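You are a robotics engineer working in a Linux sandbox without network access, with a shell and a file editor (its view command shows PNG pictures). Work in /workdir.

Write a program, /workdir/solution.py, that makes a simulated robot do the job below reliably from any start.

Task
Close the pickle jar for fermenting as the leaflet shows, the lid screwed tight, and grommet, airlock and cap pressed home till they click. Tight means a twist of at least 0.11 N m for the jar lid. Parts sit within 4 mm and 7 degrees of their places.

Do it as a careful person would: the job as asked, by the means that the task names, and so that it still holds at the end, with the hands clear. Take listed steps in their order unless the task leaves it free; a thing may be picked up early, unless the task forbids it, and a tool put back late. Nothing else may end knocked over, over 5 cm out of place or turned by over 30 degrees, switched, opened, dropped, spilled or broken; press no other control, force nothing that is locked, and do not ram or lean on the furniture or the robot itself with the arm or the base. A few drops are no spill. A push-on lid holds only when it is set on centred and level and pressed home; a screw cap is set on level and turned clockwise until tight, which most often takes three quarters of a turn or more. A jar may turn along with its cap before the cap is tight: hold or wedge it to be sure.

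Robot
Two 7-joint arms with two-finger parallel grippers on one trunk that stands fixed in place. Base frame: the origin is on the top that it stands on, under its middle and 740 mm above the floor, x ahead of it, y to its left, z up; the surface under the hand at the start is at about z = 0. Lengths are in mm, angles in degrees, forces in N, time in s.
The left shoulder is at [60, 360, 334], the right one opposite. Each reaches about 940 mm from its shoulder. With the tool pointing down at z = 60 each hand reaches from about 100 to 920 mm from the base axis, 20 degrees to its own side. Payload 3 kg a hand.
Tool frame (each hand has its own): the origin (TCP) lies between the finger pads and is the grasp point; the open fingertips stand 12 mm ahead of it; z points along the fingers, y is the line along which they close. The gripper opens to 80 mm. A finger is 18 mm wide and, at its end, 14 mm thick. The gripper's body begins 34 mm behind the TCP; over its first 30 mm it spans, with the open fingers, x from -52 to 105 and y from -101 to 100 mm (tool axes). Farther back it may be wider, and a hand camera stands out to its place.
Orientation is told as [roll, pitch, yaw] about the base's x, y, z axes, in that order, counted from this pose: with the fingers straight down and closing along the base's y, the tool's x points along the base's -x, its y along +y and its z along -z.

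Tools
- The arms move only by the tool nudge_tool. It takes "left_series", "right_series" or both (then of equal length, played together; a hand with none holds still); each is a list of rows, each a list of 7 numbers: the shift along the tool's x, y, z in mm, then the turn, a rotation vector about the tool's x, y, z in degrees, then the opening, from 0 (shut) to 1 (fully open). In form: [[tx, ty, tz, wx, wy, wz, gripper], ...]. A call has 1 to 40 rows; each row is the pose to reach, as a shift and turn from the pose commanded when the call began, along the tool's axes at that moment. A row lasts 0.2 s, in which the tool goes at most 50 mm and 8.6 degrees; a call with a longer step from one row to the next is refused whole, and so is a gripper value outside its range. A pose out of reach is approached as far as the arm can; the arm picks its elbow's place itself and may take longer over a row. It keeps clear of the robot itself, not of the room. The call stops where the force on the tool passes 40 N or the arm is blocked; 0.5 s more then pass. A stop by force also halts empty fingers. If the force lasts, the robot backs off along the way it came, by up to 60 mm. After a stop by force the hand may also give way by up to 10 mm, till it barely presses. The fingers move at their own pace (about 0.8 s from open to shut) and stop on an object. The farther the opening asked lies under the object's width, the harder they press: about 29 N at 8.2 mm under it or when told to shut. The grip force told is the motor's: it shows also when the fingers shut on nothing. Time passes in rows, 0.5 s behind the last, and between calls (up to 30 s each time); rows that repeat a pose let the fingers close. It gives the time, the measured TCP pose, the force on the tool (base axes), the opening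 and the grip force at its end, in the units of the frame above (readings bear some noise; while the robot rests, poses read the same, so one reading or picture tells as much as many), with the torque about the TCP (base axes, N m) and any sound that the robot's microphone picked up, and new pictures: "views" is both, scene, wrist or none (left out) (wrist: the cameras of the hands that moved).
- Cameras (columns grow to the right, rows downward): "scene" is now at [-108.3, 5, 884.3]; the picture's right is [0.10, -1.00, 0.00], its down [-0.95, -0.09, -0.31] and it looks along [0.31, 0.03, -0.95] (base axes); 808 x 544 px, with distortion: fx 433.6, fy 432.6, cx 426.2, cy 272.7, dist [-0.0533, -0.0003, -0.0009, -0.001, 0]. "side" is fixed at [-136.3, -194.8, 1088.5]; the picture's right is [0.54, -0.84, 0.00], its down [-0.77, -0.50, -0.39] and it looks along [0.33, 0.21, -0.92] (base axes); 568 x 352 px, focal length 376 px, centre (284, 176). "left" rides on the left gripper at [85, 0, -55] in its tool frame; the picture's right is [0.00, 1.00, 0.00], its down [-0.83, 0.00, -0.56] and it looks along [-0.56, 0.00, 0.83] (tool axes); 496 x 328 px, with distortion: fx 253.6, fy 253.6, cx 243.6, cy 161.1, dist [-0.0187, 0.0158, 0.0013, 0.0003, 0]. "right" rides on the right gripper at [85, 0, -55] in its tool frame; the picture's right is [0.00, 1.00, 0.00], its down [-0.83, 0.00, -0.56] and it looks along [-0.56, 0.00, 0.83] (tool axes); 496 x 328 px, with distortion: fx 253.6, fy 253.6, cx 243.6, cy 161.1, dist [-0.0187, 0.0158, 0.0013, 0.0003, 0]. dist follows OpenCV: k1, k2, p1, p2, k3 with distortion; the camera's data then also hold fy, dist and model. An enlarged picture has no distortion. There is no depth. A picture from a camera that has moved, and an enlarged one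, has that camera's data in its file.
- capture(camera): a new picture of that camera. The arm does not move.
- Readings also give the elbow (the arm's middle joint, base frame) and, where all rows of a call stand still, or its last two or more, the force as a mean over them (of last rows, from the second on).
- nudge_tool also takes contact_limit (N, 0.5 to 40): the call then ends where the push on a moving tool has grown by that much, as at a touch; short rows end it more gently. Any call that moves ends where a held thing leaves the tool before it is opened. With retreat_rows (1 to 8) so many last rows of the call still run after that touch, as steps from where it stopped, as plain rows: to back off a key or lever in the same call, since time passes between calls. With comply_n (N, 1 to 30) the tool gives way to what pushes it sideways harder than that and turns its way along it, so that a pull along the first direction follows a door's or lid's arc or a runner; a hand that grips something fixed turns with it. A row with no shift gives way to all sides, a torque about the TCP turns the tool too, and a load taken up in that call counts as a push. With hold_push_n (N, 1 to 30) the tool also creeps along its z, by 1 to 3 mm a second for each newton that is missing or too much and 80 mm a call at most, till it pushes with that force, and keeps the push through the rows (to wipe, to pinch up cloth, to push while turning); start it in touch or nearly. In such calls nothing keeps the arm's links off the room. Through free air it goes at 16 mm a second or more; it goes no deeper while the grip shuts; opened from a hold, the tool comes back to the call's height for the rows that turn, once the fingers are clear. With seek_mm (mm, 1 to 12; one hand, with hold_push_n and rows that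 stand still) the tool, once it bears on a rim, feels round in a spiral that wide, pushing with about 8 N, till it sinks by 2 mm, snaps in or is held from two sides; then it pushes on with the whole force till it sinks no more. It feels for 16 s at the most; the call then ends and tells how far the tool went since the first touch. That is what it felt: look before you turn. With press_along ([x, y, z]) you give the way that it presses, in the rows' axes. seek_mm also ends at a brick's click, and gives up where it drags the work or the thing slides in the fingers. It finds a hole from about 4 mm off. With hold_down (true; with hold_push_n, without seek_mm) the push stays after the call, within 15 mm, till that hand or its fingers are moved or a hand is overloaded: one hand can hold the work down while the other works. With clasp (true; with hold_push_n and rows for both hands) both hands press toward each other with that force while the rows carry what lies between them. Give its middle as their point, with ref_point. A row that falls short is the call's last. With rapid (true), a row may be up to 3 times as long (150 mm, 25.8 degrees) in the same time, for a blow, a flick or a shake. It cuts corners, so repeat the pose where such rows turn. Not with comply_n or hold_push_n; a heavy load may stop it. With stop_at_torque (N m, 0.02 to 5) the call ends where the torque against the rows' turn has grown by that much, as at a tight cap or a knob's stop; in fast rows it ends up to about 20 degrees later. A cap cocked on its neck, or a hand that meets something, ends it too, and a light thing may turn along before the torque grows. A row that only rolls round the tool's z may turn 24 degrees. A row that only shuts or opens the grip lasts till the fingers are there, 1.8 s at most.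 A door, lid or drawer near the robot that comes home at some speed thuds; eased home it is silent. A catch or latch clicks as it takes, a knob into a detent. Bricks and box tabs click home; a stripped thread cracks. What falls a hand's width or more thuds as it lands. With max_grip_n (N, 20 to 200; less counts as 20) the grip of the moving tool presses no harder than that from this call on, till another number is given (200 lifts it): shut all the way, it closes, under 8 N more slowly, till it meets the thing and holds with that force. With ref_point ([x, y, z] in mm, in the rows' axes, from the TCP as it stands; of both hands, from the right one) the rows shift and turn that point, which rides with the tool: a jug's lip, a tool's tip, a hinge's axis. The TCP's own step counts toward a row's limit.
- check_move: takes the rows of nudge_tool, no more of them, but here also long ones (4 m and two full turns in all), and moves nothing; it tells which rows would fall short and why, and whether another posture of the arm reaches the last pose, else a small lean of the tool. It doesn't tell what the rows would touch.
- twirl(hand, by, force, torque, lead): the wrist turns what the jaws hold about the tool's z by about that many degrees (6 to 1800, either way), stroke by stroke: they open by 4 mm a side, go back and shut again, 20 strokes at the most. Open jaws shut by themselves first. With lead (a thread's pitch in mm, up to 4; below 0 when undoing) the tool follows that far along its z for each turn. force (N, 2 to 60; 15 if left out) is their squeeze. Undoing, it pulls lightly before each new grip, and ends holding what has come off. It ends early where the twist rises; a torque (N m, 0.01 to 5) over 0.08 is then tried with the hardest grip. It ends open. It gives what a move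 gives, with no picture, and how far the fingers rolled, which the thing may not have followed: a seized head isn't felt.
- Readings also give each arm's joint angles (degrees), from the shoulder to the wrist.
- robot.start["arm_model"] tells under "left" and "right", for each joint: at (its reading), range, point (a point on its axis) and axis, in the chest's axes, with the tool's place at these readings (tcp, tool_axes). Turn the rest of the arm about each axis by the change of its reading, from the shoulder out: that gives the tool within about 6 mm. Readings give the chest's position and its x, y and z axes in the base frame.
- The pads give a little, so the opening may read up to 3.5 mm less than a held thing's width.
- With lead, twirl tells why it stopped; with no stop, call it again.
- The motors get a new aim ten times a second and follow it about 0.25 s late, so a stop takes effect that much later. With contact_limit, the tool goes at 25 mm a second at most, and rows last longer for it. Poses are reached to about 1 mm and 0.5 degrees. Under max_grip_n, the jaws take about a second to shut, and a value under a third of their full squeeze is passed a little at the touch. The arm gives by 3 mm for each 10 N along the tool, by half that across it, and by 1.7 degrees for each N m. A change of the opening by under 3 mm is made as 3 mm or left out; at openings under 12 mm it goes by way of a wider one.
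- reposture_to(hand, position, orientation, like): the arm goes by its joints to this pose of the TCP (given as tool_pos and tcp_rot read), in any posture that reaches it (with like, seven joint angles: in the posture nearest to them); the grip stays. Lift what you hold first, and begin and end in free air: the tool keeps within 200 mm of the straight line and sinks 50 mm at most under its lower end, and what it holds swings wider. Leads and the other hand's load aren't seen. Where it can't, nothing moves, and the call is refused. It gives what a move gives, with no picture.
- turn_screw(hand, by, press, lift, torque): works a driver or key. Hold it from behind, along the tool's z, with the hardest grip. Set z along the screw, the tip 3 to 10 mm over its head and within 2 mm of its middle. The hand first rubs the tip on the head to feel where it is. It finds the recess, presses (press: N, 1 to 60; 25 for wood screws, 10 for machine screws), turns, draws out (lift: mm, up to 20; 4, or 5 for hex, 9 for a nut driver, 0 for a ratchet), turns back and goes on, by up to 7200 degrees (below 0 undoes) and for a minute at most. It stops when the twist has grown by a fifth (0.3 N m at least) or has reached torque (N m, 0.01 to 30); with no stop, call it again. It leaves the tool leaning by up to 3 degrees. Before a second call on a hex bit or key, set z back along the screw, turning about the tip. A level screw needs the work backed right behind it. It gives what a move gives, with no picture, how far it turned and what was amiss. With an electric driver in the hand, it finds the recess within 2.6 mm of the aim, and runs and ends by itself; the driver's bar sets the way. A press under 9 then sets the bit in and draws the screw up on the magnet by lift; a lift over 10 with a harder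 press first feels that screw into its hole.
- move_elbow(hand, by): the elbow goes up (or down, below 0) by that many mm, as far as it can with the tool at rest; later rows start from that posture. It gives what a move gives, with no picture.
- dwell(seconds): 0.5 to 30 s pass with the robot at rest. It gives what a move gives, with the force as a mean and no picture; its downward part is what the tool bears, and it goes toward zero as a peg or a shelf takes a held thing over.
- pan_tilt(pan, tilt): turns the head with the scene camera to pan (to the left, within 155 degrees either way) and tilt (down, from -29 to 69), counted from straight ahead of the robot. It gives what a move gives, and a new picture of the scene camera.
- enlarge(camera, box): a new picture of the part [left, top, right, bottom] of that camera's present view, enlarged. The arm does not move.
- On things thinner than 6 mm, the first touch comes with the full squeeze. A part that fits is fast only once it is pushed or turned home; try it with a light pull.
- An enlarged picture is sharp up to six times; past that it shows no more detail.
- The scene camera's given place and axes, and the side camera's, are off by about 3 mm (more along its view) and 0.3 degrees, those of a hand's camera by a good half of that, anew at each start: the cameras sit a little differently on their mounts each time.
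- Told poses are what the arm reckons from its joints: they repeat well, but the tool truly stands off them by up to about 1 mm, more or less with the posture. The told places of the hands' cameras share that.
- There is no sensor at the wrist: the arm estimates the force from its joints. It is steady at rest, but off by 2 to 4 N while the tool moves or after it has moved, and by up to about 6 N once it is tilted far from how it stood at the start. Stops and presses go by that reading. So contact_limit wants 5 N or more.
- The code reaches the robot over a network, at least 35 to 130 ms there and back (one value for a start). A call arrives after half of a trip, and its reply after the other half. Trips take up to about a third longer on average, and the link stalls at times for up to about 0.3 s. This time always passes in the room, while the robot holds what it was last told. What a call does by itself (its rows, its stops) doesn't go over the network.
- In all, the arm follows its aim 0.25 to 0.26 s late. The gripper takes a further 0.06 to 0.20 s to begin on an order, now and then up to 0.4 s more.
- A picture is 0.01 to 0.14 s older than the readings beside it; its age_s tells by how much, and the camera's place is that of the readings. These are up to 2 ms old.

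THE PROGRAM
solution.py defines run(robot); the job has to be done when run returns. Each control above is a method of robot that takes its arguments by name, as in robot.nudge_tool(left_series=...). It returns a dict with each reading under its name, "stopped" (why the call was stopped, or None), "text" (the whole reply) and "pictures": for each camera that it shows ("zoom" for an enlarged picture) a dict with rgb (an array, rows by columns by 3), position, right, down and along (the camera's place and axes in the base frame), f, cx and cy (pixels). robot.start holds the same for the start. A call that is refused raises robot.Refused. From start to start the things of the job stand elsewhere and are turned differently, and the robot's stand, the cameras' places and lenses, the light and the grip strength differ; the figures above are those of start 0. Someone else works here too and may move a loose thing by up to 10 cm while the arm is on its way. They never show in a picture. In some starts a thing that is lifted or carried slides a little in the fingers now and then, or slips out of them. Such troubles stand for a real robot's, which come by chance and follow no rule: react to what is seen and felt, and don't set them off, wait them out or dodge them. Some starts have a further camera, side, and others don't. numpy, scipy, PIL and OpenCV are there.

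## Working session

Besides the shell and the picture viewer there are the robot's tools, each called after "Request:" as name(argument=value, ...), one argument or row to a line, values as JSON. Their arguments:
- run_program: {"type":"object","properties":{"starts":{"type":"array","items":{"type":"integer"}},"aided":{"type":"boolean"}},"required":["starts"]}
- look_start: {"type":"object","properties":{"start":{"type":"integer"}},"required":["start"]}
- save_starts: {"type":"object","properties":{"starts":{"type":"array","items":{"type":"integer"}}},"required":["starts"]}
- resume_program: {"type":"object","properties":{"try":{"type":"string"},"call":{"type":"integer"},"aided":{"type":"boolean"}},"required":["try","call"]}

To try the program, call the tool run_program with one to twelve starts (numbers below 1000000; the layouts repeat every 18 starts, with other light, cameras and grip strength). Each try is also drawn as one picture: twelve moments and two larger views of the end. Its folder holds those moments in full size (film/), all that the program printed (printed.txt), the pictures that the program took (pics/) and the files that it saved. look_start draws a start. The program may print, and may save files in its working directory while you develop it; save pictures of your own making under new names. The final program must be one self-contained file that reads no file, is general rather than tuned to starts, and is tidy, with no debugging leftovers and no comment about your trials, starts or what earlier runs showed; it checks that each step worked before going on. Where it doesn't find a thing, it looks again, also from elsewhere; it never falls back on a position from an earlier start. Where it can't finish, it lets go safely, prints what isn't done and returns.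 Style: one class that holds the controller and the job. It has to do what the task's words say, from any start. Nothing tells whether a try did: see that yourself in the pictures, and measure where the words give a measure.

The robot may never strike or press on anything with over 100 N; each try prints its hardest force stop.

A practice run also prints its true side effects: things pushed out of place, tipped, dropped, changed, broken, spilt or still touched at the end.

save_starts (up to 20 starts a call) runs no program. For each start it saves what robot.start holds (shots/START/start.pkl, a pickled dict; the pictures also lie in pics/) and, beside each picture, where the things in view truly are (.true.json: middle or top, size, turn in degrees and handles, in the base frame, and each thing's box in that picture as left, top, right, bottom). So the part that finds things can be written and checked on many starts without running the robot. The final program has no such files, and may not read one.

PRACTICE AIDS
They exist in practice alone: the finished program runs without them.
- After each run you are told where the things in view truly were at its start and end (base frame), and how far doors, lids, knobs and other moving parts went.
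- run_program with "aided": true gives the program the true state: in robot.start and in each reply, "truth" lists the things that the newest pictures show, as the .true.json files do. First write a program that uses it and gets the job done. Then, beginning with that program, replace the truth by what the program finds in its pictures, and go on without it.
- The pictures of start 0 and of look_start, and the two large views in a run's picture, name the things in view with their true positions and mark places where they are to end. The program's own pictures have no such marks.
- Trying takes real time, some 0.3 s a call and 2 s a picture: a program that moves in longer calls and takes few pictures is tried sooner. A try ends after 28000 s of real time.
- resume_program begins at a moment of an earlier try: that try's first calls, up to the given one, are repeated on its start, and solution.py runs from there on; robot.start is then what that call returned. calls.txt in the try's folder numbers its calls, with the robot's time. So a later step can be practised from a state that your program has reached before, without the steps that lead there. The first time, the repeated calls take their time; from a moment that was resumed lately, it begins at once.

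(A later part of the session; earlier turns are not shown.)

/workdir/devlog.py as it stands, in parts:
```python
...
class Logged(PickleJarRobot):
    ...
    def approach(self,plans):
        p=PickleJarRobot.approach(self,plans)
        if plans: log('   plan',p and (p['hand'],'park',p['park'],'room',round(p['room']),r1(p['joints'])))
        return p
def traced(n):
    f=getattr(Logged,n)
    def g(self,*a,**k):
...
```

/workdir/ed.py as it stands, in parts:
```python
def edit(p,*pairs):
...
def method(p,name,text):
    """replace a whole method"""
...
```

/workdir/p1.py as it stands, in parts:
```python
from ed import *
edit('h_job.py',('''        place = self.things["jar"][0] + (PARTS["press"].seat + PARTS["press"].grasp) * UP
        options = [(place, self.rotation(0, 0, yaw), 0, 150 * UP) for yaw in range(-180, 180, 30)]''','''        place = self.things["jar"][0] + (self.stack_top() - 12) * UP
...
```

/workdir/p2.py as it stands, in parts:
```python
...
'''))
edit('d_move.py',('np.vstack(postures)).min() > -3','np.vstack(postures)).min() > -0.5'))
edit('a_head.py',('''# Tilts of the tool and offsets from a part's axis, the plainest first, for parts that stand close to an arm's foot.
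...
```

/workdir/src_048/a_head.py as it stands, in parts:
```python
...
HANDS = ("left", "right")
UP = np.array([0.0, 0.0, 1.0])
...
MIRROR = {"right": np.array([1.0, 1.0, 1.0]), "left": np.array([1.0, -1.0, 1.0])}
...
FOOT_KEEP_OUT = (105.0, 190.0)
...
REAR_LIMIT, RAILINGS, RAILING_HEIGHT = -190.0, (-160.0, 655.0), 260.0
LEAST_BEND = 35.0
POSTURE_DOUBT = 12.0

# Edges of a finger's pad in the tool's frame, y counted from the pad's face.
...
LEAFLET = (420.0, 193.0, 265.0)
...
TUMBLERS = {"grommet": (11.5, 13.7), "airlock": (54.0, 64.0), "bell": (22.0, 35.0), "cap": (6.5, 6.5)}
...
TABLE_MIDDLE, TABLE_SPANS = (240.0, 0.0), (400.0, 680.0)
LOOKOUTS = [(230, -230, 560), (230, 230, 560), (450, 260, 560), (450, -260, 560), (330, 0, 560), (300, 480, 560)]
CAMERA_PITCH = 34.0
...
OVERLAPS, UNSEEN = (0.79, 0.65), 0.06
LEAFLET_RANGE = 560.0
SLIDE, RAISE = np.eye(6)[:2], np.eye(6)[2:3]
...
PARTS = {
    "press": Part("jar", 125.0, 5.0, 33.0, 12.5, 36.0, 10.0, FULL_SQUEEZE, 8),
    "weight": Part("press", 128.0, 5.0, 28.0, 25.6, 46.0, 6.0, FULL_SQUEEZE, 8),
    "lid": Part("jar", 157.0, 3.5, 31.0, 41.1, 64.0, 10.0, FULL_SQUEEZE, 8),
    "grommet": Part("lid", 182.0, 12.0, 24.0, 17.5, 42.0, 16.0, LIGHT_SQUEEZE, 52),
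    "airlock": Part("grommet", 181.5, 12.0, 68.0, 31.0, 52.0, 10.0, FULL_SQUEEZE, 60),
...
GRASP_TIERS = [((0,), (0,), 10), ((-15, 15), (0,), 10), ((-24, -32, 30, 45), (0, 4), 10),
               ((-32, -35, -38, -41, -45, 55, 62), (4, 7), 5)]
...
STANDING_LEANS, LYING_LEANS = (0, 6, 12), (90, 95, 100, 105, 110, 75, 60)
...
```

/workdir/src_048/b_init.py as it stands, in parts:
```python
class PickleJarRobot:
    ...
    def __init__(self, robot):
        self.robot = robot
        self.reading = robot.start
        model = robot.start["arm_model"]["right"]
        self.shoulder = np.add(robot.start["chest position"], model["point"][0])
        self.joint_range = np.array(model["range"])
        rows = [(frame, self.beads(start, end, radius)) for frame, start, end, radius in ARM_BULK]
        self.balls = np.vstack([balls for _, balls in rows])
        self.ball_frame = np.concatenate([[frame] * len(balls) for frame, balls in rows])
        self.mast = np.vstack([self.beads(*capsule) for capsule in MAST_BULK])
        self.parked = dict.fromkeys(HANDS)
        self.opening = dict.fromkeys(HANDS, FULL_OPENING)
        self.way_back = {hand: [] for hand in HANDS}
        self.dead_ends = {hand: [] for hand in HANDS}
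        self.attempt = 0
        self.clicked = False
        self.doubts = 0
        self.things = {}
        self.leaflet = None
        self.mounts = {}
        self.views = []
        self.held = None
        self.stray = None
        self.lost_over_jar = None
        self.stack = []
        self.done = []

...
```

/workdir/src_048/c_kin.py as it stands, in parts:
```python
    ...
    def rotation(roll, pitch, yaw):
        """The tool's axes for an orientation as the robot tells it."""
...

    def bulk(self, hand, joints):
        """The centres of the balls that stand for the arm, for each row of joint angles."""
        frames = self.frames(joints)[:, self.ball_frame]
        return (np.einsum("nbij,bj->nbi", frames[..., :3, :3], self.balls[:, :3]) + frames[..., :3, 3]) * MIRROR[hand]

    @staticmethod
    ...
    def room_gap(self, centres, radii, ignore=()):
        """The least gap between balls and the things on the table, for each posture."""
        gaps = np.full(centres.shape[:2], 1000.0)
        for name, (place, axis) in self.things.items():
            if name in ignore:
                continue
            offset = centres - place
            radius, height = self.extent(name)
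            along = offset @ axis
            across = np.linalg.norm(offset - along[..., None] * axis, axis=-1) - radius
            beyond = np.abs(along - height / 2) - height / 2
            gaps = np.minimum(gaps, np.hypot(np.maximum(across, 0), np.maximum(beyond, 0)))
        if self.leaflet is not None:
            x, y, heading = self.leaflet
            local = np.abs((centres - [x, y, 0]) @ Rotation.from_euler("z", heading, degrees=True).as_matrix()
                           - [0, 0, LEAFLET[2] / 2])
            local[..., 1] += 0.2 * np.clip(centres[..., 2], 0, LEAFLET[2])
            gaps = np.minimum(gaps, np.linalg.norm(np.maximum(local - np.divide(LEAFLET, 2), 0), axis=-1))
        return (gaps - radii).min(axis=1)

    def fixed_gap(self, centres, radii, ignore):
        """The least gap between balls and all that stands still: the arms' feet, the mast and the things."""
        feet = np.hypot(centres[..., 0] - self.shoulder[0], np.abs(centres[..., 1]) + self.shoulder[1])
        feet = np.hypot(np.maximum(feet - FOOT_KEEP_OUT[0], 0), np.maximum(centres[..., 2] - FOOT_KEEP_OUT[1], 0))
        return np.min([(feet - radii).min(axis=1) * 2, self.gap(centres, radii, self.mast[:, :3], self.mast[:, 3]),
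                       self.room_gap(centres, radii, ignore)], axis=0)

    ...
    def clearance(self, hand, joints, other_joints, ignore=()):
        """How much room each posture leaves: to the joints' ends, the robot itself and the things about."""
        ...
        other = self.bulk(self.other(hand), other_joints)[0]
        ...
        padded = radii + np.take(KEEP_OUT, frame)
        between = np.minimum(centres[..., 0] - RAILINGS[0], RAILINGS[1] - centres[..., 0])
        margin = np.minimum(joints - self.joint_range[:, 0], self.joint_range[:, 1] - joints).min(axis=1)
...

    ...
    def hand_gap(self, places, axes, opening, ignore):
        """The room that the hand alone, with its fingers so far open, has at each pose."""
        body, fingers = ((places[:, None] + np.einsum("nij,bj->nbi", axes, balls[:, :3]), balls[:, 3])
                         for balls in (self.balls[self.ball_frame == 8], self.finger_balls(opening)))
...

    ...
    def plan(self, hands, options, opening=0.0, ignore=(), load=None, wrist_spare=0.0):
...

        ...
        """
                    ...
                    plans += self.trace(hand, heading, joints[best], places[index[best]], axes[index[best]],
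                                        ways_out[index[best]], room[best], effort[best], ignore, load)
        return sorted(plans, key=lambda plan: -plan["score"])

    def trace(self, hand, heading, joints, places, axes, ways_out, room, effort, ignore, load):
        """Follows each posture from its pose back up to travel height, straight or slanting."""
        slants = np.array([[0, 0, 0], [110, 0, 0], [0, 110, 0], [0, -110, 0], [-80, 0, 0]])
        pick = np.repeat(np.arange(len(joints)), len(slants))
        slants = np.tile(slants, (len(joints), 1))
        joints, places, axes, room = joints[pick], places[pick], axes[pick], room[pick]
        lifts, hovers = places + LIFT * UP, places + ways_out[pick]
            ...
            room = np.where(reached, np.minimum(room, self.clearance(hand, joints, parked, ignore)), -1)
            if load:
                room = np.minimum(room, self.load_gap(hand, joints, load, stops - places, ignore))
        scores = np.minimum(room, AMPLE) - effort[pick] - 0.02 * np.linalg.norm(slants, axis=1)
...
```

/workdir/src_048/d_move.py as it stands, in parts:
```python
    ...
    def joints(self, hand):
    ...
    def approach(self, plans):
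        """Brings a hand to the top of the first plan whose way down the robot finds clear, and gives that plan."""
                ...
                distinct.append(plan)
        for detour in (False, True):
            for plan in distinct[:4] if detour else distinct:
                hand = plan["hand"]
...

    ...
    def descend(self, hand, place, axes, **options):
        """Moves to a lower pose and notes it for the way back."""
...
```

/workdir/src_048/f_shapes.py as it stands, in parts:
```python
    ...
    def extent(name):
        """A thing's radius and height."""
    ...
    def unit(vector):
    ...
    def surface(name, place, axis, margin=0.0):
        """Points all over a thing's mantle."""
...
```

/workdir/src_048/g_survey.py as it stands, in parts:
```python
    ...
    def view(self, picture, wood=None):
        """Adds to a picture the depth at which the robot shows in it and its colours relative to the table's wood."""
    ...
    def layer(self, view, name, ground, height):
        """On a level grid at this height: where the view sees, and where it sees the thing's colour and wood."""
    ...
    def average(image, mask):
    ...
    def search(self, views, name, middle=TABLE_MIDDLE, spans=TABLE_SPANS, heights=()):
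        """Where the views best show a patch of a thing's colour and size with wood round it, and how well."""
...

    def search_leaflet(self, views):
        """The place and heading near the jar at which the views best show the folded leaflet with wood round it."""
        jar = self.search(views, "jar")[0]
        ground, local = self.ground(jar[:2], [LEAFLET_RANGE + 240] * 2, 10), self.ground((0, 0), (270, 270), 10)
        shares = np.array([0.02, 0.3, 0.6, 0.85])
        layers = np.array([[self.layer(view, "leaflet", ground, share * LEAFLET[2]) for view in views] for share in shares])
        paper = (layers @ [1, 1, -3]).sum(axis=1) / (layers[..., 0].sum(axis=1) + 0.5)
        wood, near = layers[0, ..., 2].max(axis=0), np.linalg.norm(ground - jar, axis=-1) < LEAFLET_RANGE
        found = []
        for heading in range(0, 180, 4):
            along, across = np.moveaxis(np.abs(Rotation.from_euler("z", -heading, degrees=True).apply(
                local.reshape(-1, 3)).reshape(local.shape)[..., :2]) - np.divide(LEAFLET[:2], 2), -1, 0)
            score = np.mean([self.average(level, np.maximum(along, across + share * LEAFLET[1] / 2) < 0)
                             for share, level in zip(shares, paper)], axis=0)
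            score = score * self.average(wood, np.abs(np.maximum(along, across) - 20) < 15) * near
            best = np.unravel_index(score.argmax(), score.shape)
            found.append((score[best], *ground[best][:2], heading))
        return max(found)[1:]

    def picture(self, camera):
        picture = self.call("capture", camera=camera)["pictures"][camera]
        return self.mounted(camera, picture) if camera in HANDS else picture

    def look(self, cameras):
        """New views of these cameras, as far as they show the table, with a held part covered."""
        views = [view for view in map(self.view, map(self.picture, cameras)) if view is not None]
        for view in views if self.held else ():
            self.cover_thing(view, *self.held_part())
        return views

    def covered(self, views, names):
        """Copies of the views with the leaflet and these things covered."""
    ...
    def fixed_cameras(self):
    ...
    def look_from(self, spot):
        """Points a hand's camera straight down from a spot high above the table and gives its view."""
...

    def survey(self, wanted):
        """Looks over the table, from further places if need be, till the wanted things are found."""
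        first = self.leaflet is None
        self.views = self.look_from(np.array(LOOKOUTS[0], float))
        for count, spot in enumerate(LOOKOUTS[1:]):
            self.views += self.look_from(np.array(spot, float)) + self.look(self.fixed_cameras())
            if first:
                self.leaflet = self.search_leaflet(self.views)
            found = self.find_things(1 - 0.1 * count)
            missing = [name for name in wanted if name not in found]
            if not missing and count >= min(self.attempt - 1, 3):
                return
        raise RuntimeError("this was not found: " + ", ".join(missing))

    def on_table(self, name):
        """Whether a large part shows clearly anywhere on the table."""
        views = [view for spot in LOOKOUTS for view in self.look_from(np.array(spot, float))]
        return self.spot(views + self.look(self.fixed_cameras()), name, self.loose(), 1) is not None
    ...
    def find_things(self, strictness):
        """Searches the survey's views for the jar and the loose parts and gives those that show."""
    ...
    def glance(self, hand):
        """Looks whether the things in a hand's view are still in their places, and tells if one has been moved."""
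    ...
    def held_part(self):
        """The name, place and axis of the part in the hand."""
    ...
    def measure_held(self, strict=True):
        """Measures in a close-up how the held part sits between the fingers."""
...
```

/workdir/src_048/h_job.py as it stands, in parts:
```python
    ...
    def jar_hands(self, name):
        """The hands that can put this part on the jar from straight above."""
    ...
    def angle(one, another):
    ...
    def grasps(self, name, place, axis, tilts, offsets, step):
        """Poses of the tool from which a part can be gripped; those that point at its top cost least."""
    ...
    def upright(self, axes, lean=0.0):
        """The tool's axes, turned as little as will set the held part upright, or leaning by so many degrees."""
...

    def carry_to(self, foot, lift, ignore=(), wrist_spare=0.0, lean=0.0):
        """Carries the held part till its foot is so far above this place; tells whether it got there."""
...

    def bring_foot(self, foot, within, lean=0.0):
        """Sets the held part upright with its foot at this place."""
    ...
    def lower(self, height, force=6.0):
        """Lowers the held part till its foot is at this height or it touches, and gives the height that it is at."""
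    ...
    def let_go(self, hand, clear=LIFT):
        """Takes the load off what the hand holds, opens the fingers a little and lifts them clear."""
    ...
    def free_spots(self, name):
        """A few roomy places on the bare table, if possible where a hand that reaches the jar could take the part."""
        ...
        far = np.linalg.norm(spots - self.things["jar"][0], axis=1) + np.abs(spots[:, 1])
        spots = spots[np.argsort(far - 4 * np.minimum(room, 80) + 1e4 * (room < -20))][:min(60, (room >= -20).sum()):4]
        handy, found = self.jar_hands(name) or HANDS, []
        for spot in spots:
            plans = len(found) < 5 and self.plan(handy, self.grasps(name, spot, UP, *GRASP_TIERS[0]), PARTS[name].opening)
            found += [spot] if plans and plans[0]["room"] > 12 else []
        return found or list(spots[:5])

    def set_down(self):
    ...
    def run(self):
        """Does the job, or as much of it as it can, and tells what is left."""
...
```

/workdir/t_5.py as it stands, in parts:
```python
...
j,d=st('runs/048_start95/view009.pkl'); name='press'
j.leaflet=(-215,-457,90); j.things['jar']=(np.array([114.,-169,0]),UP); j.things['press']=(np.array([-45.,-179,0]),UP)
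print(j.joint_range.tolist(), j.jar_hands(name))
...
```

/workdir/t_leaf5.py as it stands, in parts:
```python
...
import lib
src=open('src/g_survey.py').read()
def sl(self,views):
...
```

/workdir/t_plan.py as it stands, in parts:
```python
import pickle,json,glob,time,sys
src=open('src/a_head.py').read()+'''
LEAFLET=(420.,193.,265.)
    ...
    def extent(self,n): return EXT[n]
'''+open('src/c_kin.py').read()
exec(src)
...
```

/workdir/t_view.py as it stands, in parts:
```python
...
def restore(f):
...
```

```bash
cd /workdir && cat src/g2_fallen.py; sed -n '1028,1033p;1164,1170p' runs/048_start92/log.txt | cut -c1-170; tail -12 runs/048_start92/log.txt | cut -c1-200
```

```text
    # ------------------------------------------------------------------ finding a fallen part

    @staticmethod
    def floor(point):
        """The height of what a fallen part rests on if its bulk is at this point: the block or the table."""
        return BLOCK_HEIGHT * (point[2] > BLOCK_HEIGHT + 1)

    def look_round(self, name, spot):
        """Slanting close-ups of a spot from all sides that a hand can get to."""
        views, mount = [], self.mounts["right"]
        for side in range(0, 360, 90):
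            turns = [(self.rotation(0, tilt, side + yaw), abs(tilt + 18) + abs(yaw) / 3)
                     for tilt in (-18, -5, 15) for yaw in range(-30, 31, 15)]
            options = [(spot - axes @ (mount["position"] + distance * mount["along"]), axes, cost + distance / 4, 0 * UP)
                       for axes, cost in turns for distance in (190, 330)]
            plan = self.approach(self.plan(HANDS, options, FULL_OPENING))
            if plan:
                hand = plan["hand"]
                self.grip(hand, FULL_OPENING)
                self.descend(hand, plan["place"], plan["axes"])
                views += [self.view(self.zoom(hand, [spot], 45 + TUMBLERS[name][0]), view["wood"])
                          for view in self.look([hand])]
        return views

    def densest(self, views, name, near):
        """The middle of the largest lump near a spot that has a part's colour in all the views that see it."""
        points = near + self.lattice((50, 50, 50), 2.5)
        seen, own = np.moveaxis([self.layer(view, name, points[None], 0)[0, :, :2] for view in views], -1, 0)
        lump = (seen.sum(axis=0) >= 2) & (own >= 0.5 * seen).all(axis=0) & (points[:, 2] > 0)
        return points[gaussian_filter(lump.reshape(41, 41, 41) * 1.0, self.extent(name)[0] / 4).argmax()]

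    def stencil(self, view, name, centre):
        """A small square of a close-up round this centre: where it sees, and where it shows the part's colour."""
        middle, depth = self.project(view, centre)
        gain = 56 * depth / view["f"] / (np.hypot(self.extent(name)[0], TUMBLERS[name][0]) + 8)
        pixels = middle + (np.dstack(np.mgrid[-64:64, -64:64][::-1]) + PIXEL_MIDDLE) / gain
        seen = np.float32(self.sample(view["cover"], pixels) > 0.9 * UNCOVERED)
        own = seen * np.clip(2.5 * self.likeness(self.sample(view["colour"], pixels), name) - 0.5, 0, 1)
        patches = cv2.connectedComponents(np.uint8(own > 0))[1]
        own *= np.isin(patches, patches[52:76, 52:76])
        # Shade and gloss leave holes in the patch.
        own = np.maximum(own, seen * binary_fill_holes(binary_closing(own > 0.3, iterations=2)))
        cx, cy = ([view["cx"], view["cy"]] - middle) * gain + 64
        return dict(view, f=view["f"] * gain, fy=view["f"] * gain, cx=cx, cy=cy, seen=seen, own=own)

    def overlap(self, stencils, name, centre, axis, floor):
        """How well, from 0 to 1, a part's silhouette covers the patches of its colour in the stencils."""
        bodies = self.surface(name, centre - TUMBLERS[name][0] * axis, axis).reshape(len(SHAPES[name][0]), -1, 3)
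        bodies[..., 2] = np.maximum(bodies[..., 2], floor - 1)
        shared, joined = 0, 1
        for stencil in stencils:
            mask = np.zeros_like(stencil["seen"])
            for pixels in self.project(stencil, bodies)[0]:
                cv2.fillConvexPoly(mask, cv2.convexHull(np.int32(16 * (pixels - PIXEL_MIDDLE))), 1, shift=4)
            shared += (mask * stencil["own"]).sum()
            joined += np.maximum(mask * np.maximum(stencil["seen"], UNSEEN), stencil["own"]).sum()
        return shared / joined

    def fit_silhouette(self, views, name, centre):
        """The centre and axis at which a part best covers its colour in the views, and how well it does."""
        stencils, fits = [self.stencil(view, name, centre) for view in views], []
        floor = self.floor(centre) * (name in FOOT_HEIGHTS)
        guesses = Rotation.random(200, 0).apply(UP)
        for guess in sorted(guesses, key=lambda axis: -self.overlap(stencils, name, centre, axis, floor)):
            if len(fits) < 16 and all(guess @ fit[3] < 0.8 for fit in fits):
                swings = np.linalg.svd(guess[None])[2][1:] / 15

                def pose(values):
                    return centre + values[:3], self.unit(guess + values[3:] @ swings)

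                best = minimize(lambda values: -self.overlap(stencils, name, *pose(values), floor), np.zeros(5),
                                method="Nelder-Mead",
                                options=dict(initial_simplex=3 * np.eye(6)[:, 1:], xatol=0.15, fatol=1e-3))
                fits.append((*pose(best.x), -best.fun, guess))
        return max(fits, key=lambda fit: fit[2])[:3]

    def end_light(self, views, name, centre, outward):
        """How much brighter than its side one end of a hollow part looks; its mouth looks darker."""
        radius, height = self.extent(name)
        across = np.linalg.svd(outward[None])[2][1:]
        disc = centre + height / 2 * outward + self.lattice((0.7, 0.7), 0.1) @ across * (radius - 3)
        lights = []
        for view in views:
            toward = self.unit(view["position"] - centre)
            if toward @ outward > 0.3 and self.in_sight(view, disc).all():
                around = Rotation.from_rotvec(np.outer(np.linspace(-0.9, 0.9, 15), outward))
                side = centre + radius * around.apply(self.unit(across @ toward) @ across)
                end_red, side_red = (self.sample(view["colour"], self.project(view, points)[0]) @ [1, 0, 1]
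                                     for points in (disc, side))
                lights.append(np.percentile(end_red, 25) - np.median(side_red))
        return np.mean(lights) if lights else MOUTH_SHADE * (1 + 2.5 * np.hypot(*outward[:2]))

    def locate(self, name, near):
        """Looks from all sides whether a light part lies near a spot, and if so notes how it lies."""
        views = self.covered(self.look_round(name, near), self.things.keys() - {name, "block"})
        if len(views) < 2:
            return False
        centre, axis, quality = self.fit_silhouette(views, name, self.densest(views, name, near))
        if abs(axis[2]) > np.cos(np.radians(22)):
            axis = np.sign(axis[2]) * UP
        if name in HOLLOW:
            axis = max((axis, -axis), key=lambda head: self.end_light(views, name, centre, head))
        place = centre - TUMBLERS[name][0] * axis
        if not self.floor(centre):
            place[2] -= np.clip(self.surface(name, place, axis)[:, 2].min() - 0.5, -3, 3)
            place[2] *= axis[2] < 1
        found = quality > OVERLAPS[self.attempt > 2]
        if found:
            self.things[name] = (place, axis)
        return found

    def find_stray(self, name):
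        """Tries the likeliest spots of the survey for a light part that may have fallen, and tells if it is there."""
        views = self.covered(self.views, self.things.keys() - {name, "block"} | set(self.stack))
        taken = [self.lattice((70, 90, 10), 10) + self.shoulder * MIRROR[hand] * [1, 1, 0] for hand in HANDS]
        taken.append(self.lattice((100, 70, 30), 10) + [-30, 0, 30])
        for _ in range(3):
            for view, points in product(views, taken):
                self.cover(view, points)
            finds = [(*self.search(views, name, heights=[height]), height) for height in (12, 24, 36, 66)]
            place, score, height = max(finds, key=lambda find: find[1])
            if score > SIGHTED / 3 and self.locate(name, np.r_[place[:2], height]):
                return True
            taken = [self.lattice((30, 30, 10), 10) + np.r_[place[:2], height]]
        return False
2093.4 nudge l [79.4, 40.4, 124.5] [-0.1, -4.6, -14.6] F [-0.5, 0.3, 0.1] Mz -0.02 w 79.9 0.0   
2099.9 nudge l [78.5, 39.8, 400.0] [-0.2, -5.1, -15.2] F [0.5, -0.5, -0.4] Mz -0.09 w 79.9 0.1   
2106.4 repos l [120.3, -16.2, 400.0] [0.0, -18.0, 104.9] F [-0.2, 0.4, -1.2] Mz 0.04 w 79.9 0.1   
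   plan ('left', 'park', 20.0, 'room', 2, [44.3, -23.6, 30.7, 126.9, 10.5, 92.0, -185.4])
2107.3 nudge l [120.3, -16.2, 400.1] [0.0, -18.0, 104.9] F [-0.2, 0.4, -1.3] Mz 0.08 w 79.9 0.1  {'max_grip_n': 20} 
2110.1 nudge l [121.7, -17.0, 145.5] [-0.2, -18.3, 105.1] F [-0.1, 0.0, -1.3] Mz 0.04 w 79.9 0.1 [46, 1, 34, 147, 1, 51, -176]  [': the force on the tool passed its limit
2416.4 nudge l [263.8, -5.6, 202.3] [-0.2, -18.0, 164.9] F [0.3, -0.4, -0.6] Mz 0.01 w 79.9 0.1   
2422.3 nudge l [262.6, -6.2, 399.6] [-0.2, -17.8, 165.4] F [0.5, 1.0, -1.1] Mz 0.0 w 79.9 0.0   
2426.7 repos l [383.3, 478.0, 763.4] [-0.1, 0.0, 19.9] F [0.4, 0.1, -1.0] Mz 0.0 w 79.9 0.0   
2432.1 repos r [191.7, 78.1, 399.4] [0.2, -18.0, -60.1] F [1.5, -1.5, 0.7] Mz -0.26 w 79.9 0.1   
   plan ('right', 'park', 20.0, 'room', 1, [-28.3, 24.8, 117.0, 116.3, -29.7, 93.2, -202.9])
2433.1 nudge r [191.9, 78.1, 399.5] [0.2, -17.9, -60.2] F [1.4, -1.3, 0.5] Mz -0.21 w 79.9 0.0  {'max_grip_n': 20} 
2435.8 nudge r [104.4, 81.5, 181.4] [1.4, -18.4, -60.6] F [0.8, -2.1, 1.0] Mz -0.09 w 79.9 0.0 [8, 25, 82, 134, -38, 65, -184]  [': the force on the tool passed its limit
   plan ('left', 'park', 20.0, 'room', 39, [-62.7, 29.6, 127.8, 124.8, -8.1, 85.0, -122.4])
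2414.2 nudge l [263.2, -6.8, 400.0] [0.2, -18.2, 164.8] F [0.8, 0.1, -0.2] Mz 0.05 w 79.9 0.0  {'max_grip_n': 20} 
2416.4 nudge l [263.8, -5.6, 202.3] [-0.2, -18.0, 164.9] F [0.3, -0.4, -0.6] Mz 0.01 w 79.9 0.1   
2422.3 nudge l [262.6, -6.2, 399.6] [-0.2, -17.8, 165.4] F [0.5, 1.0, -1.1] Mz 0.0 w 79.9 0.0   
2426.7 repos l [383.3, 478.0, 763.4] [-0.1, 0.0, 19.9] F [0.4, 0.1, -1.0] Mz 0.0 w 79.9 0.0   
2432.1 repos r [191.7, 78.1, 399.4] [0.2, -18.0, -60.1] F [1.5, -1.5, 0.7] Mz -0.26 w 79.9 0.1   
   plan ('right', 'park', 20.0, 'room', 1, [-28.3, 24.8, 117.0, 116.3, -29.7, 93.2, -202.9])
2433.1 nudge r [191.9, 78.1, 399.5] [0.2, -17.9, -60.2] F [1.4, -1.3, 0.5] Mz -0.21 w 79.9 0.0  {'max_grip_n': 20} 
2435.8 nudge r [104.4, 81.5, 181.4] [1.4, -18.4, -60.6] F [0.8, -2.1, 1.0] Mz -0.09 w 79.9 0.0 [8, 25, 82, 134, -38, 65, -184]  [': the force on the tool passed its limit at 42 N (the readings are fro
!! recover RuntimeError('the right hand does not get where it should (stopped in row 11 (right hand): the force on the tool passed its limit at 42 N (the readings are from after the stop); the command
== retire
2437.8 nudge r [193.1, 78.7, 400.2] [-0.3, -17.5, -59.8] F [-0.6, -1.3, 0.8] Mz -0.08 w 79.9 0.1   
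```

```bash
cd /workdir && sed -n '602,626p;684,696p' runs/048_start92/log.txt | cut -c1-150; grep -c REFUSED runs/04[68]_*/log.txt | tr '\n' ' '; grep -h REFUSED runs/04[68]_*/log.txt | cut -c1-120 | sort | uniq -c | sort -rn | head
```

```text
== pick_up bell
1153.4 nudge r [178.9, -89.6, 399.7] [0.3, -18.0, -120.1] F [1.9, -1.3, 0.8] Mz -0.2 w 79.7 0.1   
1159.2 repos r [135.2, -115.0, 399.7] [-0.1, 30.2, 134.8] F [0.7, -2.0, 0.6] Mz -0.25 w 79.7 0.1   
   plan ('right', 'park', 20.0, 'room', 9, [-51.1, 49.7, 152.1, 144.3, -32.6, 110.2, -23.2])
1161.6 nudge r [135.3, -115.0, 399.6] [0.0, 30.2, 134.9] F [0.6, -2.2, 0.6] Mz -0.23 w 41.8 0.2  {'max_grip_n': 20} 
1164.7 nudge r [134.5, -113.4, 82.8] [-0.1, 30.0, 134.7] F [0.6, -1.6, 1.4] Mz 0.07 w 41.8 0.0   
   FIT142 bell [171.8, -151.2, 11.5] moved [-0.4, 0.6, 0.0] lean 90.2 q 0.43 err [-0.3, 0.0, 0.4] tilt 90
1166.1 nudge r [147.5, -126.6, 42.7] [0.5, 29.9, 135.0] F [-0.2, -2.7, 1.7] Mz 0.15 w 41.8 0.2   
   FIT143 bell [171.7, -151.5, 11.5] moved [-0.1, -0.3, 0.0] lean 90.2 q 0.54 err [-0.4, -0.2, 0.4] tilt 90
1168.3 nudge r [147.2, -126.0, 16.6] [-0.1, 30.0, 134.7] F [-0.6, -1.1, 1.3] Mz -0.01 w 41.8 0.1  {'contact_limit': 8} 
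1170.5 nudge r [147.1, -126.0, 16.6] [-0.1, 29.9, 134.7] F [-0.7, -1.2, 1.1] Mz -0.01 w 21.1 17.8  {'max_grip_n': 20} 
1172.1 nudge r [147.0, -126.2, 42.7] [-0.1, 29.9, 134.8] F [0.9, -2.2, 0.3] Mz -0.17 w 21.1 18.5   
   FIT144 bell [173.0, -152.4, 41.7] moved [1.1, -1.1, 4.2] lean 94.3 q 0.59 err [0.9, -1.2, 3.1] tilt 90
== set_down
1194.5 nudge r [134.6, -114.7, 82.0] [-0.1, 30.0, 134.7] F [0.2, -2.3, 1.1] Mz -0.05 w 21.1 18.5   
1196.9 nudge r [134.5, -115.6, 400.6] [-0.2, 30.0, 134.7] F [-0.4, -1.4, 0.9] Mz -0.06 w 21.1 18.9   
   REFUSED reposture_to it found no way there; nothing moved
   REFUSED reposture_to it found no way there; nothing moved
1198.7 repos l [281.3, 624.0, 763.3] [-0.2, -0.2, 50.1] F [0.3, 0.3, 0.0] Mz -0.04 w 79.7 0.1   
   REFUSED reposture_to it found no way there; nothing moved
1200.6 repos l [119.2, 699.2, 763.2] [0.0, -0.1, 80.2] F [0.5, 1.5, -1.1] Mz 0.06 w 79.7 0.0   
   REFUSED reposture_to it found no way there; nothing moved
1202.3 repos l [-57.8, 683.3, 763.2] [-0.1, 0.2, 109.9] F [0.6, -0.1, 0.2] Mz 0.03 w 79.7 0.2   
   REFUSED reposture_to it found no way there; nothing moved
1205.6 repos l [383.2, 477.5, 763.1] [-0.1, 0.0, 19.8] F [-0.9, 0.0, -0.5] Mz 0.05 w 79.7 0.0   
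   REFUSED reposture_to it found no way there; nothing moved
1244.7 repos l [281.0, 624.3, 763.0] [-0.2, 0.2, 50.0] F [0.5, -0.2, -0.8] Mz 0.01 w 79.7 0.1   
   REFUSED reposture_to it found no way there; nothing moved
   REFUSED reposture_to it found no way there; nothing moved
   plan None
   REFUSED reposture_to it found no way there; nothing moved
1250.3 repos r [345.9, 14.0, 399.8] [-0.1, 26.0, -45.1] F [-0.6, 0.3, 0.2] Mz -0.1 w 21.1 17.9   
   plan ('right', 'park', 50.0, 'room', 19, [-64.9, 37.9, 119.6, 128.8, -8.2, 65.6, 106.9])
1253.5 nudge r [347.9, 12.5, 81.6] [0.1, 25.3, -44.8] F [-1.2, 0.7, 1.1] Mz -0.1 w 21.1 18.7   
   FIT146 bell [321.9, 38.3, 78.2] moved [0.0, -0.0, 0.5] lean 90.8 q 0.53 err [-0.8, 1.2, 2.9] tilt 94
   SLANT 65 lean 90
1256.6 nudge r [346.5, 14.9, 33.0] [0.1, 24.3, -44.8] F [-1.3, -0.5, 0.2] Mz -0.08 w 21.1 18.0  {'contact_limit': 8} 
1258.9 nudge r [345.8, 15.3, 19.5] [0.1, 24.3, -44.8] F [-1.2, 0.5, 1.0] Mz -0.12 w 21.1 18.2  {'contact_limit': 6.0} [": the force on the tool change
runs/046_start79/log.txt:4 runs/046_start80/log.txt:0 runs/046_start81/log.txt:22 runs/046_start82/log.txt:0 runs/046_start83/log.txt:0 runs/046_start84/log.txt:1 runs/046_start85/log.txt:7 runs/046_start86/log.txt:0 runs/046_start87/log.txt:13 runs/046_start88/log.txt:0 runs/046_start89/log.txt:0 runs/046_start90/log.txt:2 runs/048_start100/log.txt:1 runs/048_start101/log.txt:0 runs/048_start102/log.txt:0 runs/048_start91/log.txt:11 runs/048_start92/log.txt:65 runs/048_start93/log.txt:12 runs/048_start94/log.txt:24 runs/048_start95/log.txt:0 runs/048_start96/log.txt:12 runs/048_start97/log.txt:14 runs/048_start98/log.txt:1 runs/048_start99/log.txt:1     190    REFUSED reposture_to it found no way there; nothing moved
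```

```bash
cd /workdir && cat ed.py && cat > /tmp/e1.py <<'E'
from ed import *
method('g_survey.py','search_leaflet','''    def search_leaflet(self, views):
        """How well at best the views show the folded leaflet near the jar, with wood round it, and its place and heading."""
        jar = self.search(views, "jar")[0]
        ground, local = self.ground(jar[:2], [LEAFLET_RANGE + 240] * 2, 10), self.ground((0, 0), (270, 270), 10)
        shares = np.array([0.02, 0.3, 0.6, 0.85])
        layers = np.array([[self.layer(view, "leaflet", ground, share * LEAFLET[2]) for view in views] for share in shares])
        paper = (layers @ [1, 1, -3]).sum(axis=1) / (layers[..., 0].sum(axis=1) + 0.5)
        paper[:, self.foot_distance(ground) < FOOT_KEEP_OUT[0] - 15] = -8
        wood, near = layers[0, ..., 2].max(axis=0), np.linalg.norm(ground - jar, axis=-1) < LEAFLET_RANGE
        found = []
        for heading in range(0, 180, 4):
            turned = np.moveaxis(local @ Rotation.from_euler("z", heading, degrees=True).as_matrix(), -1, 0)
            along, across = np.abs(turned[0]) - LEAFLET[0] / 2, np.abs(turned[1]) - LEAFLET[1] / 2
            ring = np.abs(np.maximum(along, across) - 20) < 15
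            # The pale floor beyond the table has no wood both at an end and along a side.
            end, side = (np.max([self.average(wood, ring & (edge < 0) & (sense * way > 0)) for sense in (1, -1)], axis=0)
                         for edge, way in zip((across, along), turned))
            score = np.mean([self.average(level, np.maximum(along, across + share * LEAFLET[1] / 2) < 0)
                             for share, level in zip(shares, paper)], axis=0)
            score = score * self.average(wood, ring) * np.minimum(end, side) * near
            best = np.unravel_index(score.argmax(), score.shape)
            found.append((score[best], (*ground[best][:2], heading)))
        return max(found)

    def search_rear(self, views):
        """How far back a railing may stand: just beyond where the views from straight above show the table to end."""
        ground = self.ground((-100, 0), (100, 300), 10)
        layers = [self.layer(view, "wood", ground, 0) * (view["along"][2] < -0.99) for view in views]
        seen, _, wood = np.sum(layers, axis=(0, 2)).T
        return min(RAILINGS[0], ground[wood > seen / 2 + 2, 0, 0].min(initial=0) - 70)
''')
method('g_survey.py','survey','''    def survey(self, wanted):
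        """Looks over the table, from further places if need be, till the wanted things and the leaflet are found."""
        unsure = self.leaflet is None
        early = self.look(self.fixed_cameras()) if unsure else []
        self.views = self.look_from(np.array(LOOKOUTS[0], float))
        for count, spot in enumerate(LOOKOUTS[1:]):
            self.views += self.look_from(np.array(spot, float)) + self.look(self.fixed_cameras())
            if unsure:
                score, self.leaflet = self.search_leaflet(early + self.views)
                unsure, self.rear = score < LEAFLET_SIGHTED, self.search_rear(self.views)
            found = self.find_things(max(1 - 0.1 * count, 0.6))
            missing = [name for name in wanted if name not in found]
            if not missing and not unsure and count >= min(self.attempt - 1, 3):
                break
        if missing:
            raise RuntimeError("this was not found: " + ", ".join(missing))
''')
edit('a_head.py',
 ('LOOKOUTS = [(230, -230, 560), (230, 230, 560), (450, 260, 560), (450, -260, 560), (330, 0, 560), (300, 480, 560)]',
  'LOOKOUTS = [(230, -230, 560), (230, 230, 560), (450, 260, 560), (450, -260, 560), (30, -190, 600), (330, 0, 560),\n            (300, 480, 560)]'),
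 ('LEAFLET_RANGE = 560.0','LEAFLET_RANGE, LEAFLET_SIGHTED = 560.0, 0.6'),
 ('LEAST_BEND = 35.0','LEAST_BEND = 35.0\n# How far the way up from a pose may lead sideways, in x and y.\nSLANTS = [(0, 0), (110, 0), (0, 110), (0, -110), (-80, 0), (60, 60), (60, -60), (-45, 60), (-45, -60)]'))
edit('b_init.py',('        self.leaflet = None\n','        self.leaflet = None\n        self.rear = RAILINGS[0]\n'))
edit('c_kin.py',
 ('''    def fixed_gap(self, centres, radii, ignore):
        """The least gap between balls and all that stands still: the arms' feet, the mast and the things."""
        feet = np.hypot(centres[..., 0] - self.shoulder[0], np.abs(centres[..., 1]) + self.shoulder[1])
        feet = np.hypot(np.maximum(feet - FOOT_KEEP_OUT[0], 0), np.maximum(centres[..., 2] - FOOT_KEEP_OUT[1], 0))
''','''    def foot_distance(self, points):
        """How far each point is from the upright axis of the nearer arm's foot."""
        return np.hypot(points[..., 0] - self.shoulder[0], np.abs(points[..., 1]) + self.shoulder[1])

    def fixed_gap(self, centres, radii, ignore):
        """The least gap between balls and all that stands still: the arms' feet, the mast and the things."""
        feet = np.hypot(np.maximum(self.foot_distance(centres) - FOOT_KEEP_OUT[0], 0),
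                        np.maximum(centres[..., 2] - FOOT_KEEP_OUT[1], 0))
'''),
 ('centres[..., 0] - RAILINGS[0], RAILINGS[1]','centres[..., 0] - self.rear, RAILINGS[1]'),
 ('ways_out[index[best]], room[best], effort[best], ignore, load)','ways_out[index[best]], room[best], effort[best], opening, ignore, load)'),
 ('ways_out, room, effort, ignore, load):','ways_out, room, effort, opening, ignore, load):'),
 ('        slants = np.array([[0, 0, 0], [110, 0, 0], [0, 110, 0], [0, -110, 0], [-80, 0, 0]])\n        pick = np.repeat(np.arange(len(joints)), len(slants))\n        slants = np.tile(slants, (len(joints), 1))\n',
  '        pick = np.repeat(np.arange(len(joints)), len(SLANTS))\n        slants = np.tile(SLANTS @ np.eye(3)[:2], (len(joints), 1))\n'),
 ('            if load:\n                room = np.minimum(room, self.load_gap','            room = np.minimum(room, self.hand_gap(stops, axes, opening, ignore))\n            if load:\n                room = np.minimum(room, self.load_gap'))
E
python3 /tmp/e1.py 2>&1 || PYTHONPATH=. python3 /tmp/e1.py; sed -i 's/j.leaflet=(-215,-457,90);/j.leaflet=(-215,-457,90); j.rear=-190;/' t_5.py; sed -i 's/centres\[..., 0\] - RAILINGS\[0\]/centres[..., 0] - self.rear/' t_terms.py; time python3 t_5.py | grep -v "^   " | head -12
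```

```text
def edit(p,*pairs):
    s=open('src/'+p).read()
    for a,b in pairs:
        if s.count(a)!=1: print('MISMATCH',p,s.count(a),a[:90]); continue
        s=s.replace(a,b)
    open('src/'+p,'w').write(s)
def method(p,name,text):
    """replace a whole method"""
    import re
    s=open('src/'+p).read(); m=re.search(r'(    @staticmethod\n)?    def %s\(.*?(?=\n    def |\n    @static|\n    # -----|\Z)'%name,s,re.S)
    open('src/'+p,'w').write(s[:m.start()]+text+s[m.end()+(0 if text else 1):])
[[-164.0, 164.0], [-99.0, 99.0], [-164.0, 164.0], [6.0, 174.0], [-164.0, 164.0], [-33.0, 179.0], [-209.0, 119.0]] ['left']
0 left 0 []
0 right 0 []
0 right no postures
1 left 12 [(9, 80.0, [-22.0, 20.0, 119.0, 118.0, -4.0, 78.0, 70.0])]
1 right 0 []
2 left 0 []
2 right 0 []
3 left 0 []
3 right 12 [(14, 20.0, [-11.0, 61.0, 153.0, 151.0, -1.0, 115.0, -139.0])]
[ -57. -274.  400.] [[ 126.  -56.    4.  152.    8.  116. -171.]] {}
[ -57. -258.  357.] [[ 126.  -54.    4.  157.    7.  109. -173.]] {}
real	0m38.064s
user	0m32.106s
sys	0m5.807s
```

```bash
cd /workdir && cat > /tmp/e2.py <<'E'
from ed import *
method('h_job.py','carry_to','''    def carry_to(self, foot, lift, ignore=(), wrist_spare=0.0, lean=0.0, headings=()):
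        """Carries the held part till its foot is so far above this place; tells whether it got there."""
        hand, name, offset, axis = self.held
        turns = [self.upright(self.rotation(0, 0, yaw), lean) for yaw in range(-180, 180, 15)]
        options = [(foot - axes @ offset, axes, 0, lift * UP) for axes in turns
                   if not headings or np.max(headings @ self.unit(axes @ axis * [1, 1, 0])) > 0.96]
        request = ([hand], options, PARTS[name].opening, ignore, (name, foot, UP))
        plan = self.approach(self.plan(*request, wrist_spare) or self.plan(*request))
        if plan and not self.glance(hand):
            self.descend(hand, plan["hover"], plan["axes"])
            return True
        return False
''')
method('h_job.py','set_down','''    def good_headings(self, name, spot):
        """The ways that a part's top may point, as it lies at a spot, so that a hand can take it from that end."""
        axes = Rotation.from_euler("z", np.arange(0, 360, 30)[:, None], degrees=True).apply([1, 0, 0])
        options = [option for axis in axes for option in self.grasps(name, spot + self.extent(name)[0] * UP, axis, [45], [0], 180)
                   if option[1][:, 2] @ axis < 0]
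        plans = self.plan(self.jar_hands(name) if name == "airlock" else HANDS, options, PARTS[name].opening)
        return [self.unit(plan["axes"][:, 2] * [-1, -1, 0]) for plan in plans if plan["room"] > 12]

    def resting_places(self, name):
        """Ways to put the held part down, the best first: its lean, the spot, and where its top may point."""
        spots = self.free_spots(name)
        yield from product(STANDING_LEANS * (name != "airlock"), spots, [()])
        if name in TUMBLERS:
            for spot in spots:
                headings = self.good_headings(name, spot)
                yield from product(LYING_LEANS if headings else (), [spot], [headings])
            yield from product((*LYING_LEANS, self.angle(self.held[3], -UP)), spots, [()])

    def set_down(self):
        """Puts the held part on a free spot: standing if the hand can manage that, else on its side or as it is held."""
        hand, name = self.held[:2]
        for lean, spot, headings in self.resting_places(name):
            rest = -self.surface(name, 0 * UP, Rotation.from_euler("y", lean, degrees=True).apply(UP))[:, 2].min()
            if self.carry_to(spot + (rest + 2) * UP, 65, lean=lean, headings=headings):
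                self.measure_held(strict=False)
                self.bring_foot(spot + (rest + 18) * UP, 2, lean)
                self.lower(rest - 1.5)
                foot, axis = self.held_part()[1:]
                self.things[name] = (foot * [1, 1, 0], UP) if lean in STANDING_LEANS else (foot, axis)
                self.let_go(hand, 45)
                return
        raise RuntimeError(f"there is no free spot for the {name}")
''')
edit('d_move.py',('''        for detour in (False, True):
''','''        if plans:
            distinct.append(min(plans, key=lambda plan: np.abs(plan["joints"] - self.joints(plan["hand"])).sum()))
        for detour in (False, True):
'''))
E
PYTHONPATH=. python3 /tmp/e2.py; ls runs/048_start92/view* | wc -l; cat > t_92.py <<'E'
from t_view import *
fs=sorted(glob.glob('runs/048_start92/view*.pkl'))
V=[]
for f in fs:
    n=int(f[-7:-4])
    if 92<n<100:
        j,d=restore(f); v=j.view(d['view']); print(n,round(d['reading']['time']),np.round(d['view']['position']),v is not None)
        if v is not None and d['view']['position'][2]>500: V.append(v)
j,d=restore('runs/048_start92/view109.pkl'); j.stack=list(d['done']); j.views=V
print({k:v[0].round() for k,v in j.things.items()},j.held,j.leaflet)
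t=time.time(); print(j.jar_hands('bell')); S=j.free_spots('bell'); print(S,time.time()-t)
for s in S:
    t=time.time(); H=j.good_headings('bell',s); print(s,sorted({round(np.degrees(np.arctan2(h[1],h[0]))) for h in H}),round(time.time()-t,1))
E
python3 t_92.py
```

```text
175
95 676 [ 230. -230.  560.] True
96 683 [230. 230. 560.] True
97 683 [-111.   20.  885.] True
98 683 [ 135.  -49. 1296.] True
99 699 [  50. -214.  204.] True
{'jar': array([172.,  55.,   0.]), 'cap': array([  -5., -170.,    0.]), 'block': array([ 355., -121.,    0.]), 'press': array([172.,  55., 125.]), 'weight': array([172.,  55., 128.]), 'lid': array([172.,  55., 157.]), 'grommet': array([172.,  55., 182.]), 'airlock': array([172.,  55., 182.])} ('left', 'bell', array([3.31288984e+01, 1.14111263e-14, 9.20875355e+00]), array([-9.85756616e-01,  1.55016434e-17, -1.68178161e-01])) (np.float64(432.0), np.float64(308.0), 80)
['left', 'right']
[array([ 140., -120.,    0.]), array([ 140., -140.,    0.]), array([ 180., -100.,    0.]), array([ 180., -120.,    0.]), array([ 200., -100.,    0.])] 59.80148005485535
[ 140. -120.    0.] [-30, 0] 6.1
[ 140. -140.    0.] [-30, 0] 6.2
[ 180. -100.    0.] [-30] 6.2
[ 180. -120.    0.] [] 6.5
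[ 200. -100.    0.] [-150] 4.9
```

```bash
cd /workdir && uptime; cat > t_prof.py <<'E'
from t_view import *
import cProfile,pstats
j,d=restore('runs/048_start92/view109.pkl'); j.stack=list(d['done'])
spot=np.array([140.,-120,0])
def f():
    j.jar_hands('bell'); j.plan(HANDS,j.grasps('bell',spot,UP,*GRASP_TIERS[0]),42,(),('bell',spot,UP))
cProfile.run('f()','/tmp/p'); pstats.Stats('/tmp/p').sort_stats('tottime').print_stats(8)
E
python3 t_prof.py | tail -16 | cut -c1-150; OMP_NUM_THREADS=1 OPENBLAS_NUM_THREADS=1 python3 t_prof.py | grep "function calls"
```

```text
 13:14:46 up 10:50,  0 users,  load average: 0.61, 0.56, 0.46
         692277 function calls (692261 primitive calls) in 14.416 seconds

   Ordered by: internal time
   List reduced from 226 to 8 due to restriction <8>

   ncalls  tottime  percall  cumtime  percall filename:lineno(function)
      934    7.311    0.008    7.847    0.008 <string>:232(gap)
      602    1.631    0.003    2.499    0.004 <string>:239(room_gap)
      746    1.373    0.002    1.373    0.002 {built-in method numpy._core._multiarray_umath.c_einsum}
    11887    1.143    0.000    1.143    0.000 {method 'reduce' of 'numpy.ufunc' objects}
      972    0.461    0.000    1.107    0.001 <string>:189(frames)
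      476    0.362    0.001    2.169    0.005 <string>:227(bulk)
      136    0.303    0.002    1.210    0.009 <string>:210(follow)


         692277 function calls (692261 primitive calls) in 13.507 seconds
```

```bash
cd /workdir && cat > /tmp/e3.py <<'E'
from ed import *
method('c_kin.py','gap','''    @staticmethod
    def gap(centres, radii, others, other_radii):
        """The least gap between two sets of balls, for each posture."""
        centres, others = np.float32(centres), np.float32(others)
        distances = centres @ np.swapaxes(-2 * others, -1, -2)
        distances += (centres ** 2).sum(-1)[..., None]
        distances += (others ** 2).sum(-1)[..., None, :]
        np.sqrt(np.abs(distances, out=distances), out=distances)
        distances -= np.float32(radii)[:, None]
        return (distances.min(axis=1) - other_radii).min(axis=1)
''')
method('c_kin.py','bulk','''    def bulk(self, hand, joints):
        """The centres of the balls that stand for the arm, for each row of joint angles."""
        frames, points = self.frames(joints)[..., :3, :].swapaxes(2, 3), np.c_[self.balls[:, :3], np.ones(len(self.balls))]
        return np.hstack([points[self.ball_frame == i] @ frames[:, i] for i in range(9)]) * MIRROR[hand]
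''')
edit('c_kin.py',
('''            across = np.linalg.norm(offset - along[..., None] * axis, axis=-1) - radius
''','''            across = np.sqrt(np.abs(offset ** 2 @ np.ones(3) - along ** 2)) - radius
'''),
('places[:, None] + np.einsum("nij,bj->nbi", axes, balls[:, :3])','places[:, None] + balls[:, :3] @ axes.swapaxes(1, 2)'))
edit('h_job.py',
('''        spots = spots[np.argsort(far - 4 * np.minimum(room, 80) + 1e4 * (room < -20))][:min(60, (room >= -20).sum()):4]
        handy, found = self.jar_hands(name) or HANDS, []
        for spot in spots:
            plans = len(found) < 5 and self.plan(handy, self.grasps(name, spot, UP, *GRASP_TIERS[0]), PARTS[name].opening)
            found += [spot] if plans and plans[0]["room"] > 12 else []
        return found or list(spots[:5])
''','''        spots = spots[np.argsort(far - 4 * np.minimum(room, 80) + 1e4 * (room < -20))][:(room >= -20).sum()]
        handy, tried, found = self.jar_hands(name) or HANDS, [], []
        while len(spots) and len(tried) < 15 and len(found) < 5:
            tried.append(spots[0])
            plans = self.plan(handy, self.grasps(name, spots[0], UP, *GRASP_TIERS[0]), PARTS[name].opening)
            found += [spots[0]] if plans and plans[0]["room"] > 12 else []
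            spots = spots[np.linalg.norm(spots - spots[0], axis=1) > 35 + 10 * len(tried)]
        return found or tried[:5]
'''))
E
PYTHONPATH=. python3 /tmp/e3.py; python3 t_prof.py | tail -16 | cut -c1-150; python3 t_92.py | tail -7
```

```text
         700507 function calls (700491 primitive calls) in 5.021 seconds

   Ordered by: internal time
   List reduced from 227 to 8 due to restriction <8>

   ncalls  tottime  percall  cumtime  percall filename:lineno(function)
      934    1.392    0.001    1.964    0.002 <string>:232(gap)
      602    0.924    0.002    1.114    0.002 <string>:243(room_gap)
     9661    0.670    0.000    0.670    0.000 {method 'reduce' of 'numpy.ufunc' objects}
      972    0.326    0.000    0.790    0.001 <string>:189(frames)
      476    0.205    0.000    0.626    0.001 <string>:227(bulk)
      136    0.202    0.001    0.869    0.006 <string>:210(follow)
      144    0.177    0.001    3.256    0.023 <string>:282(clearance)


['left', 'right']
[array([ 140., -120.,    0.]), array([300.,  20.,   0.]), array([360.,  20.,   0.]), array([ 180., -160.,    0.]), array([480., -20.,   0.])] 30.04092288017273
[ 140. -120.    0.] [-30, 0] 3.6
[300.  20.   0.] [] 1.8
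[360.  20.   0.] [] 3.5
[ 180. -160.    0.] [30] 3.2
[480. -20.   0.] [] 2.9
```

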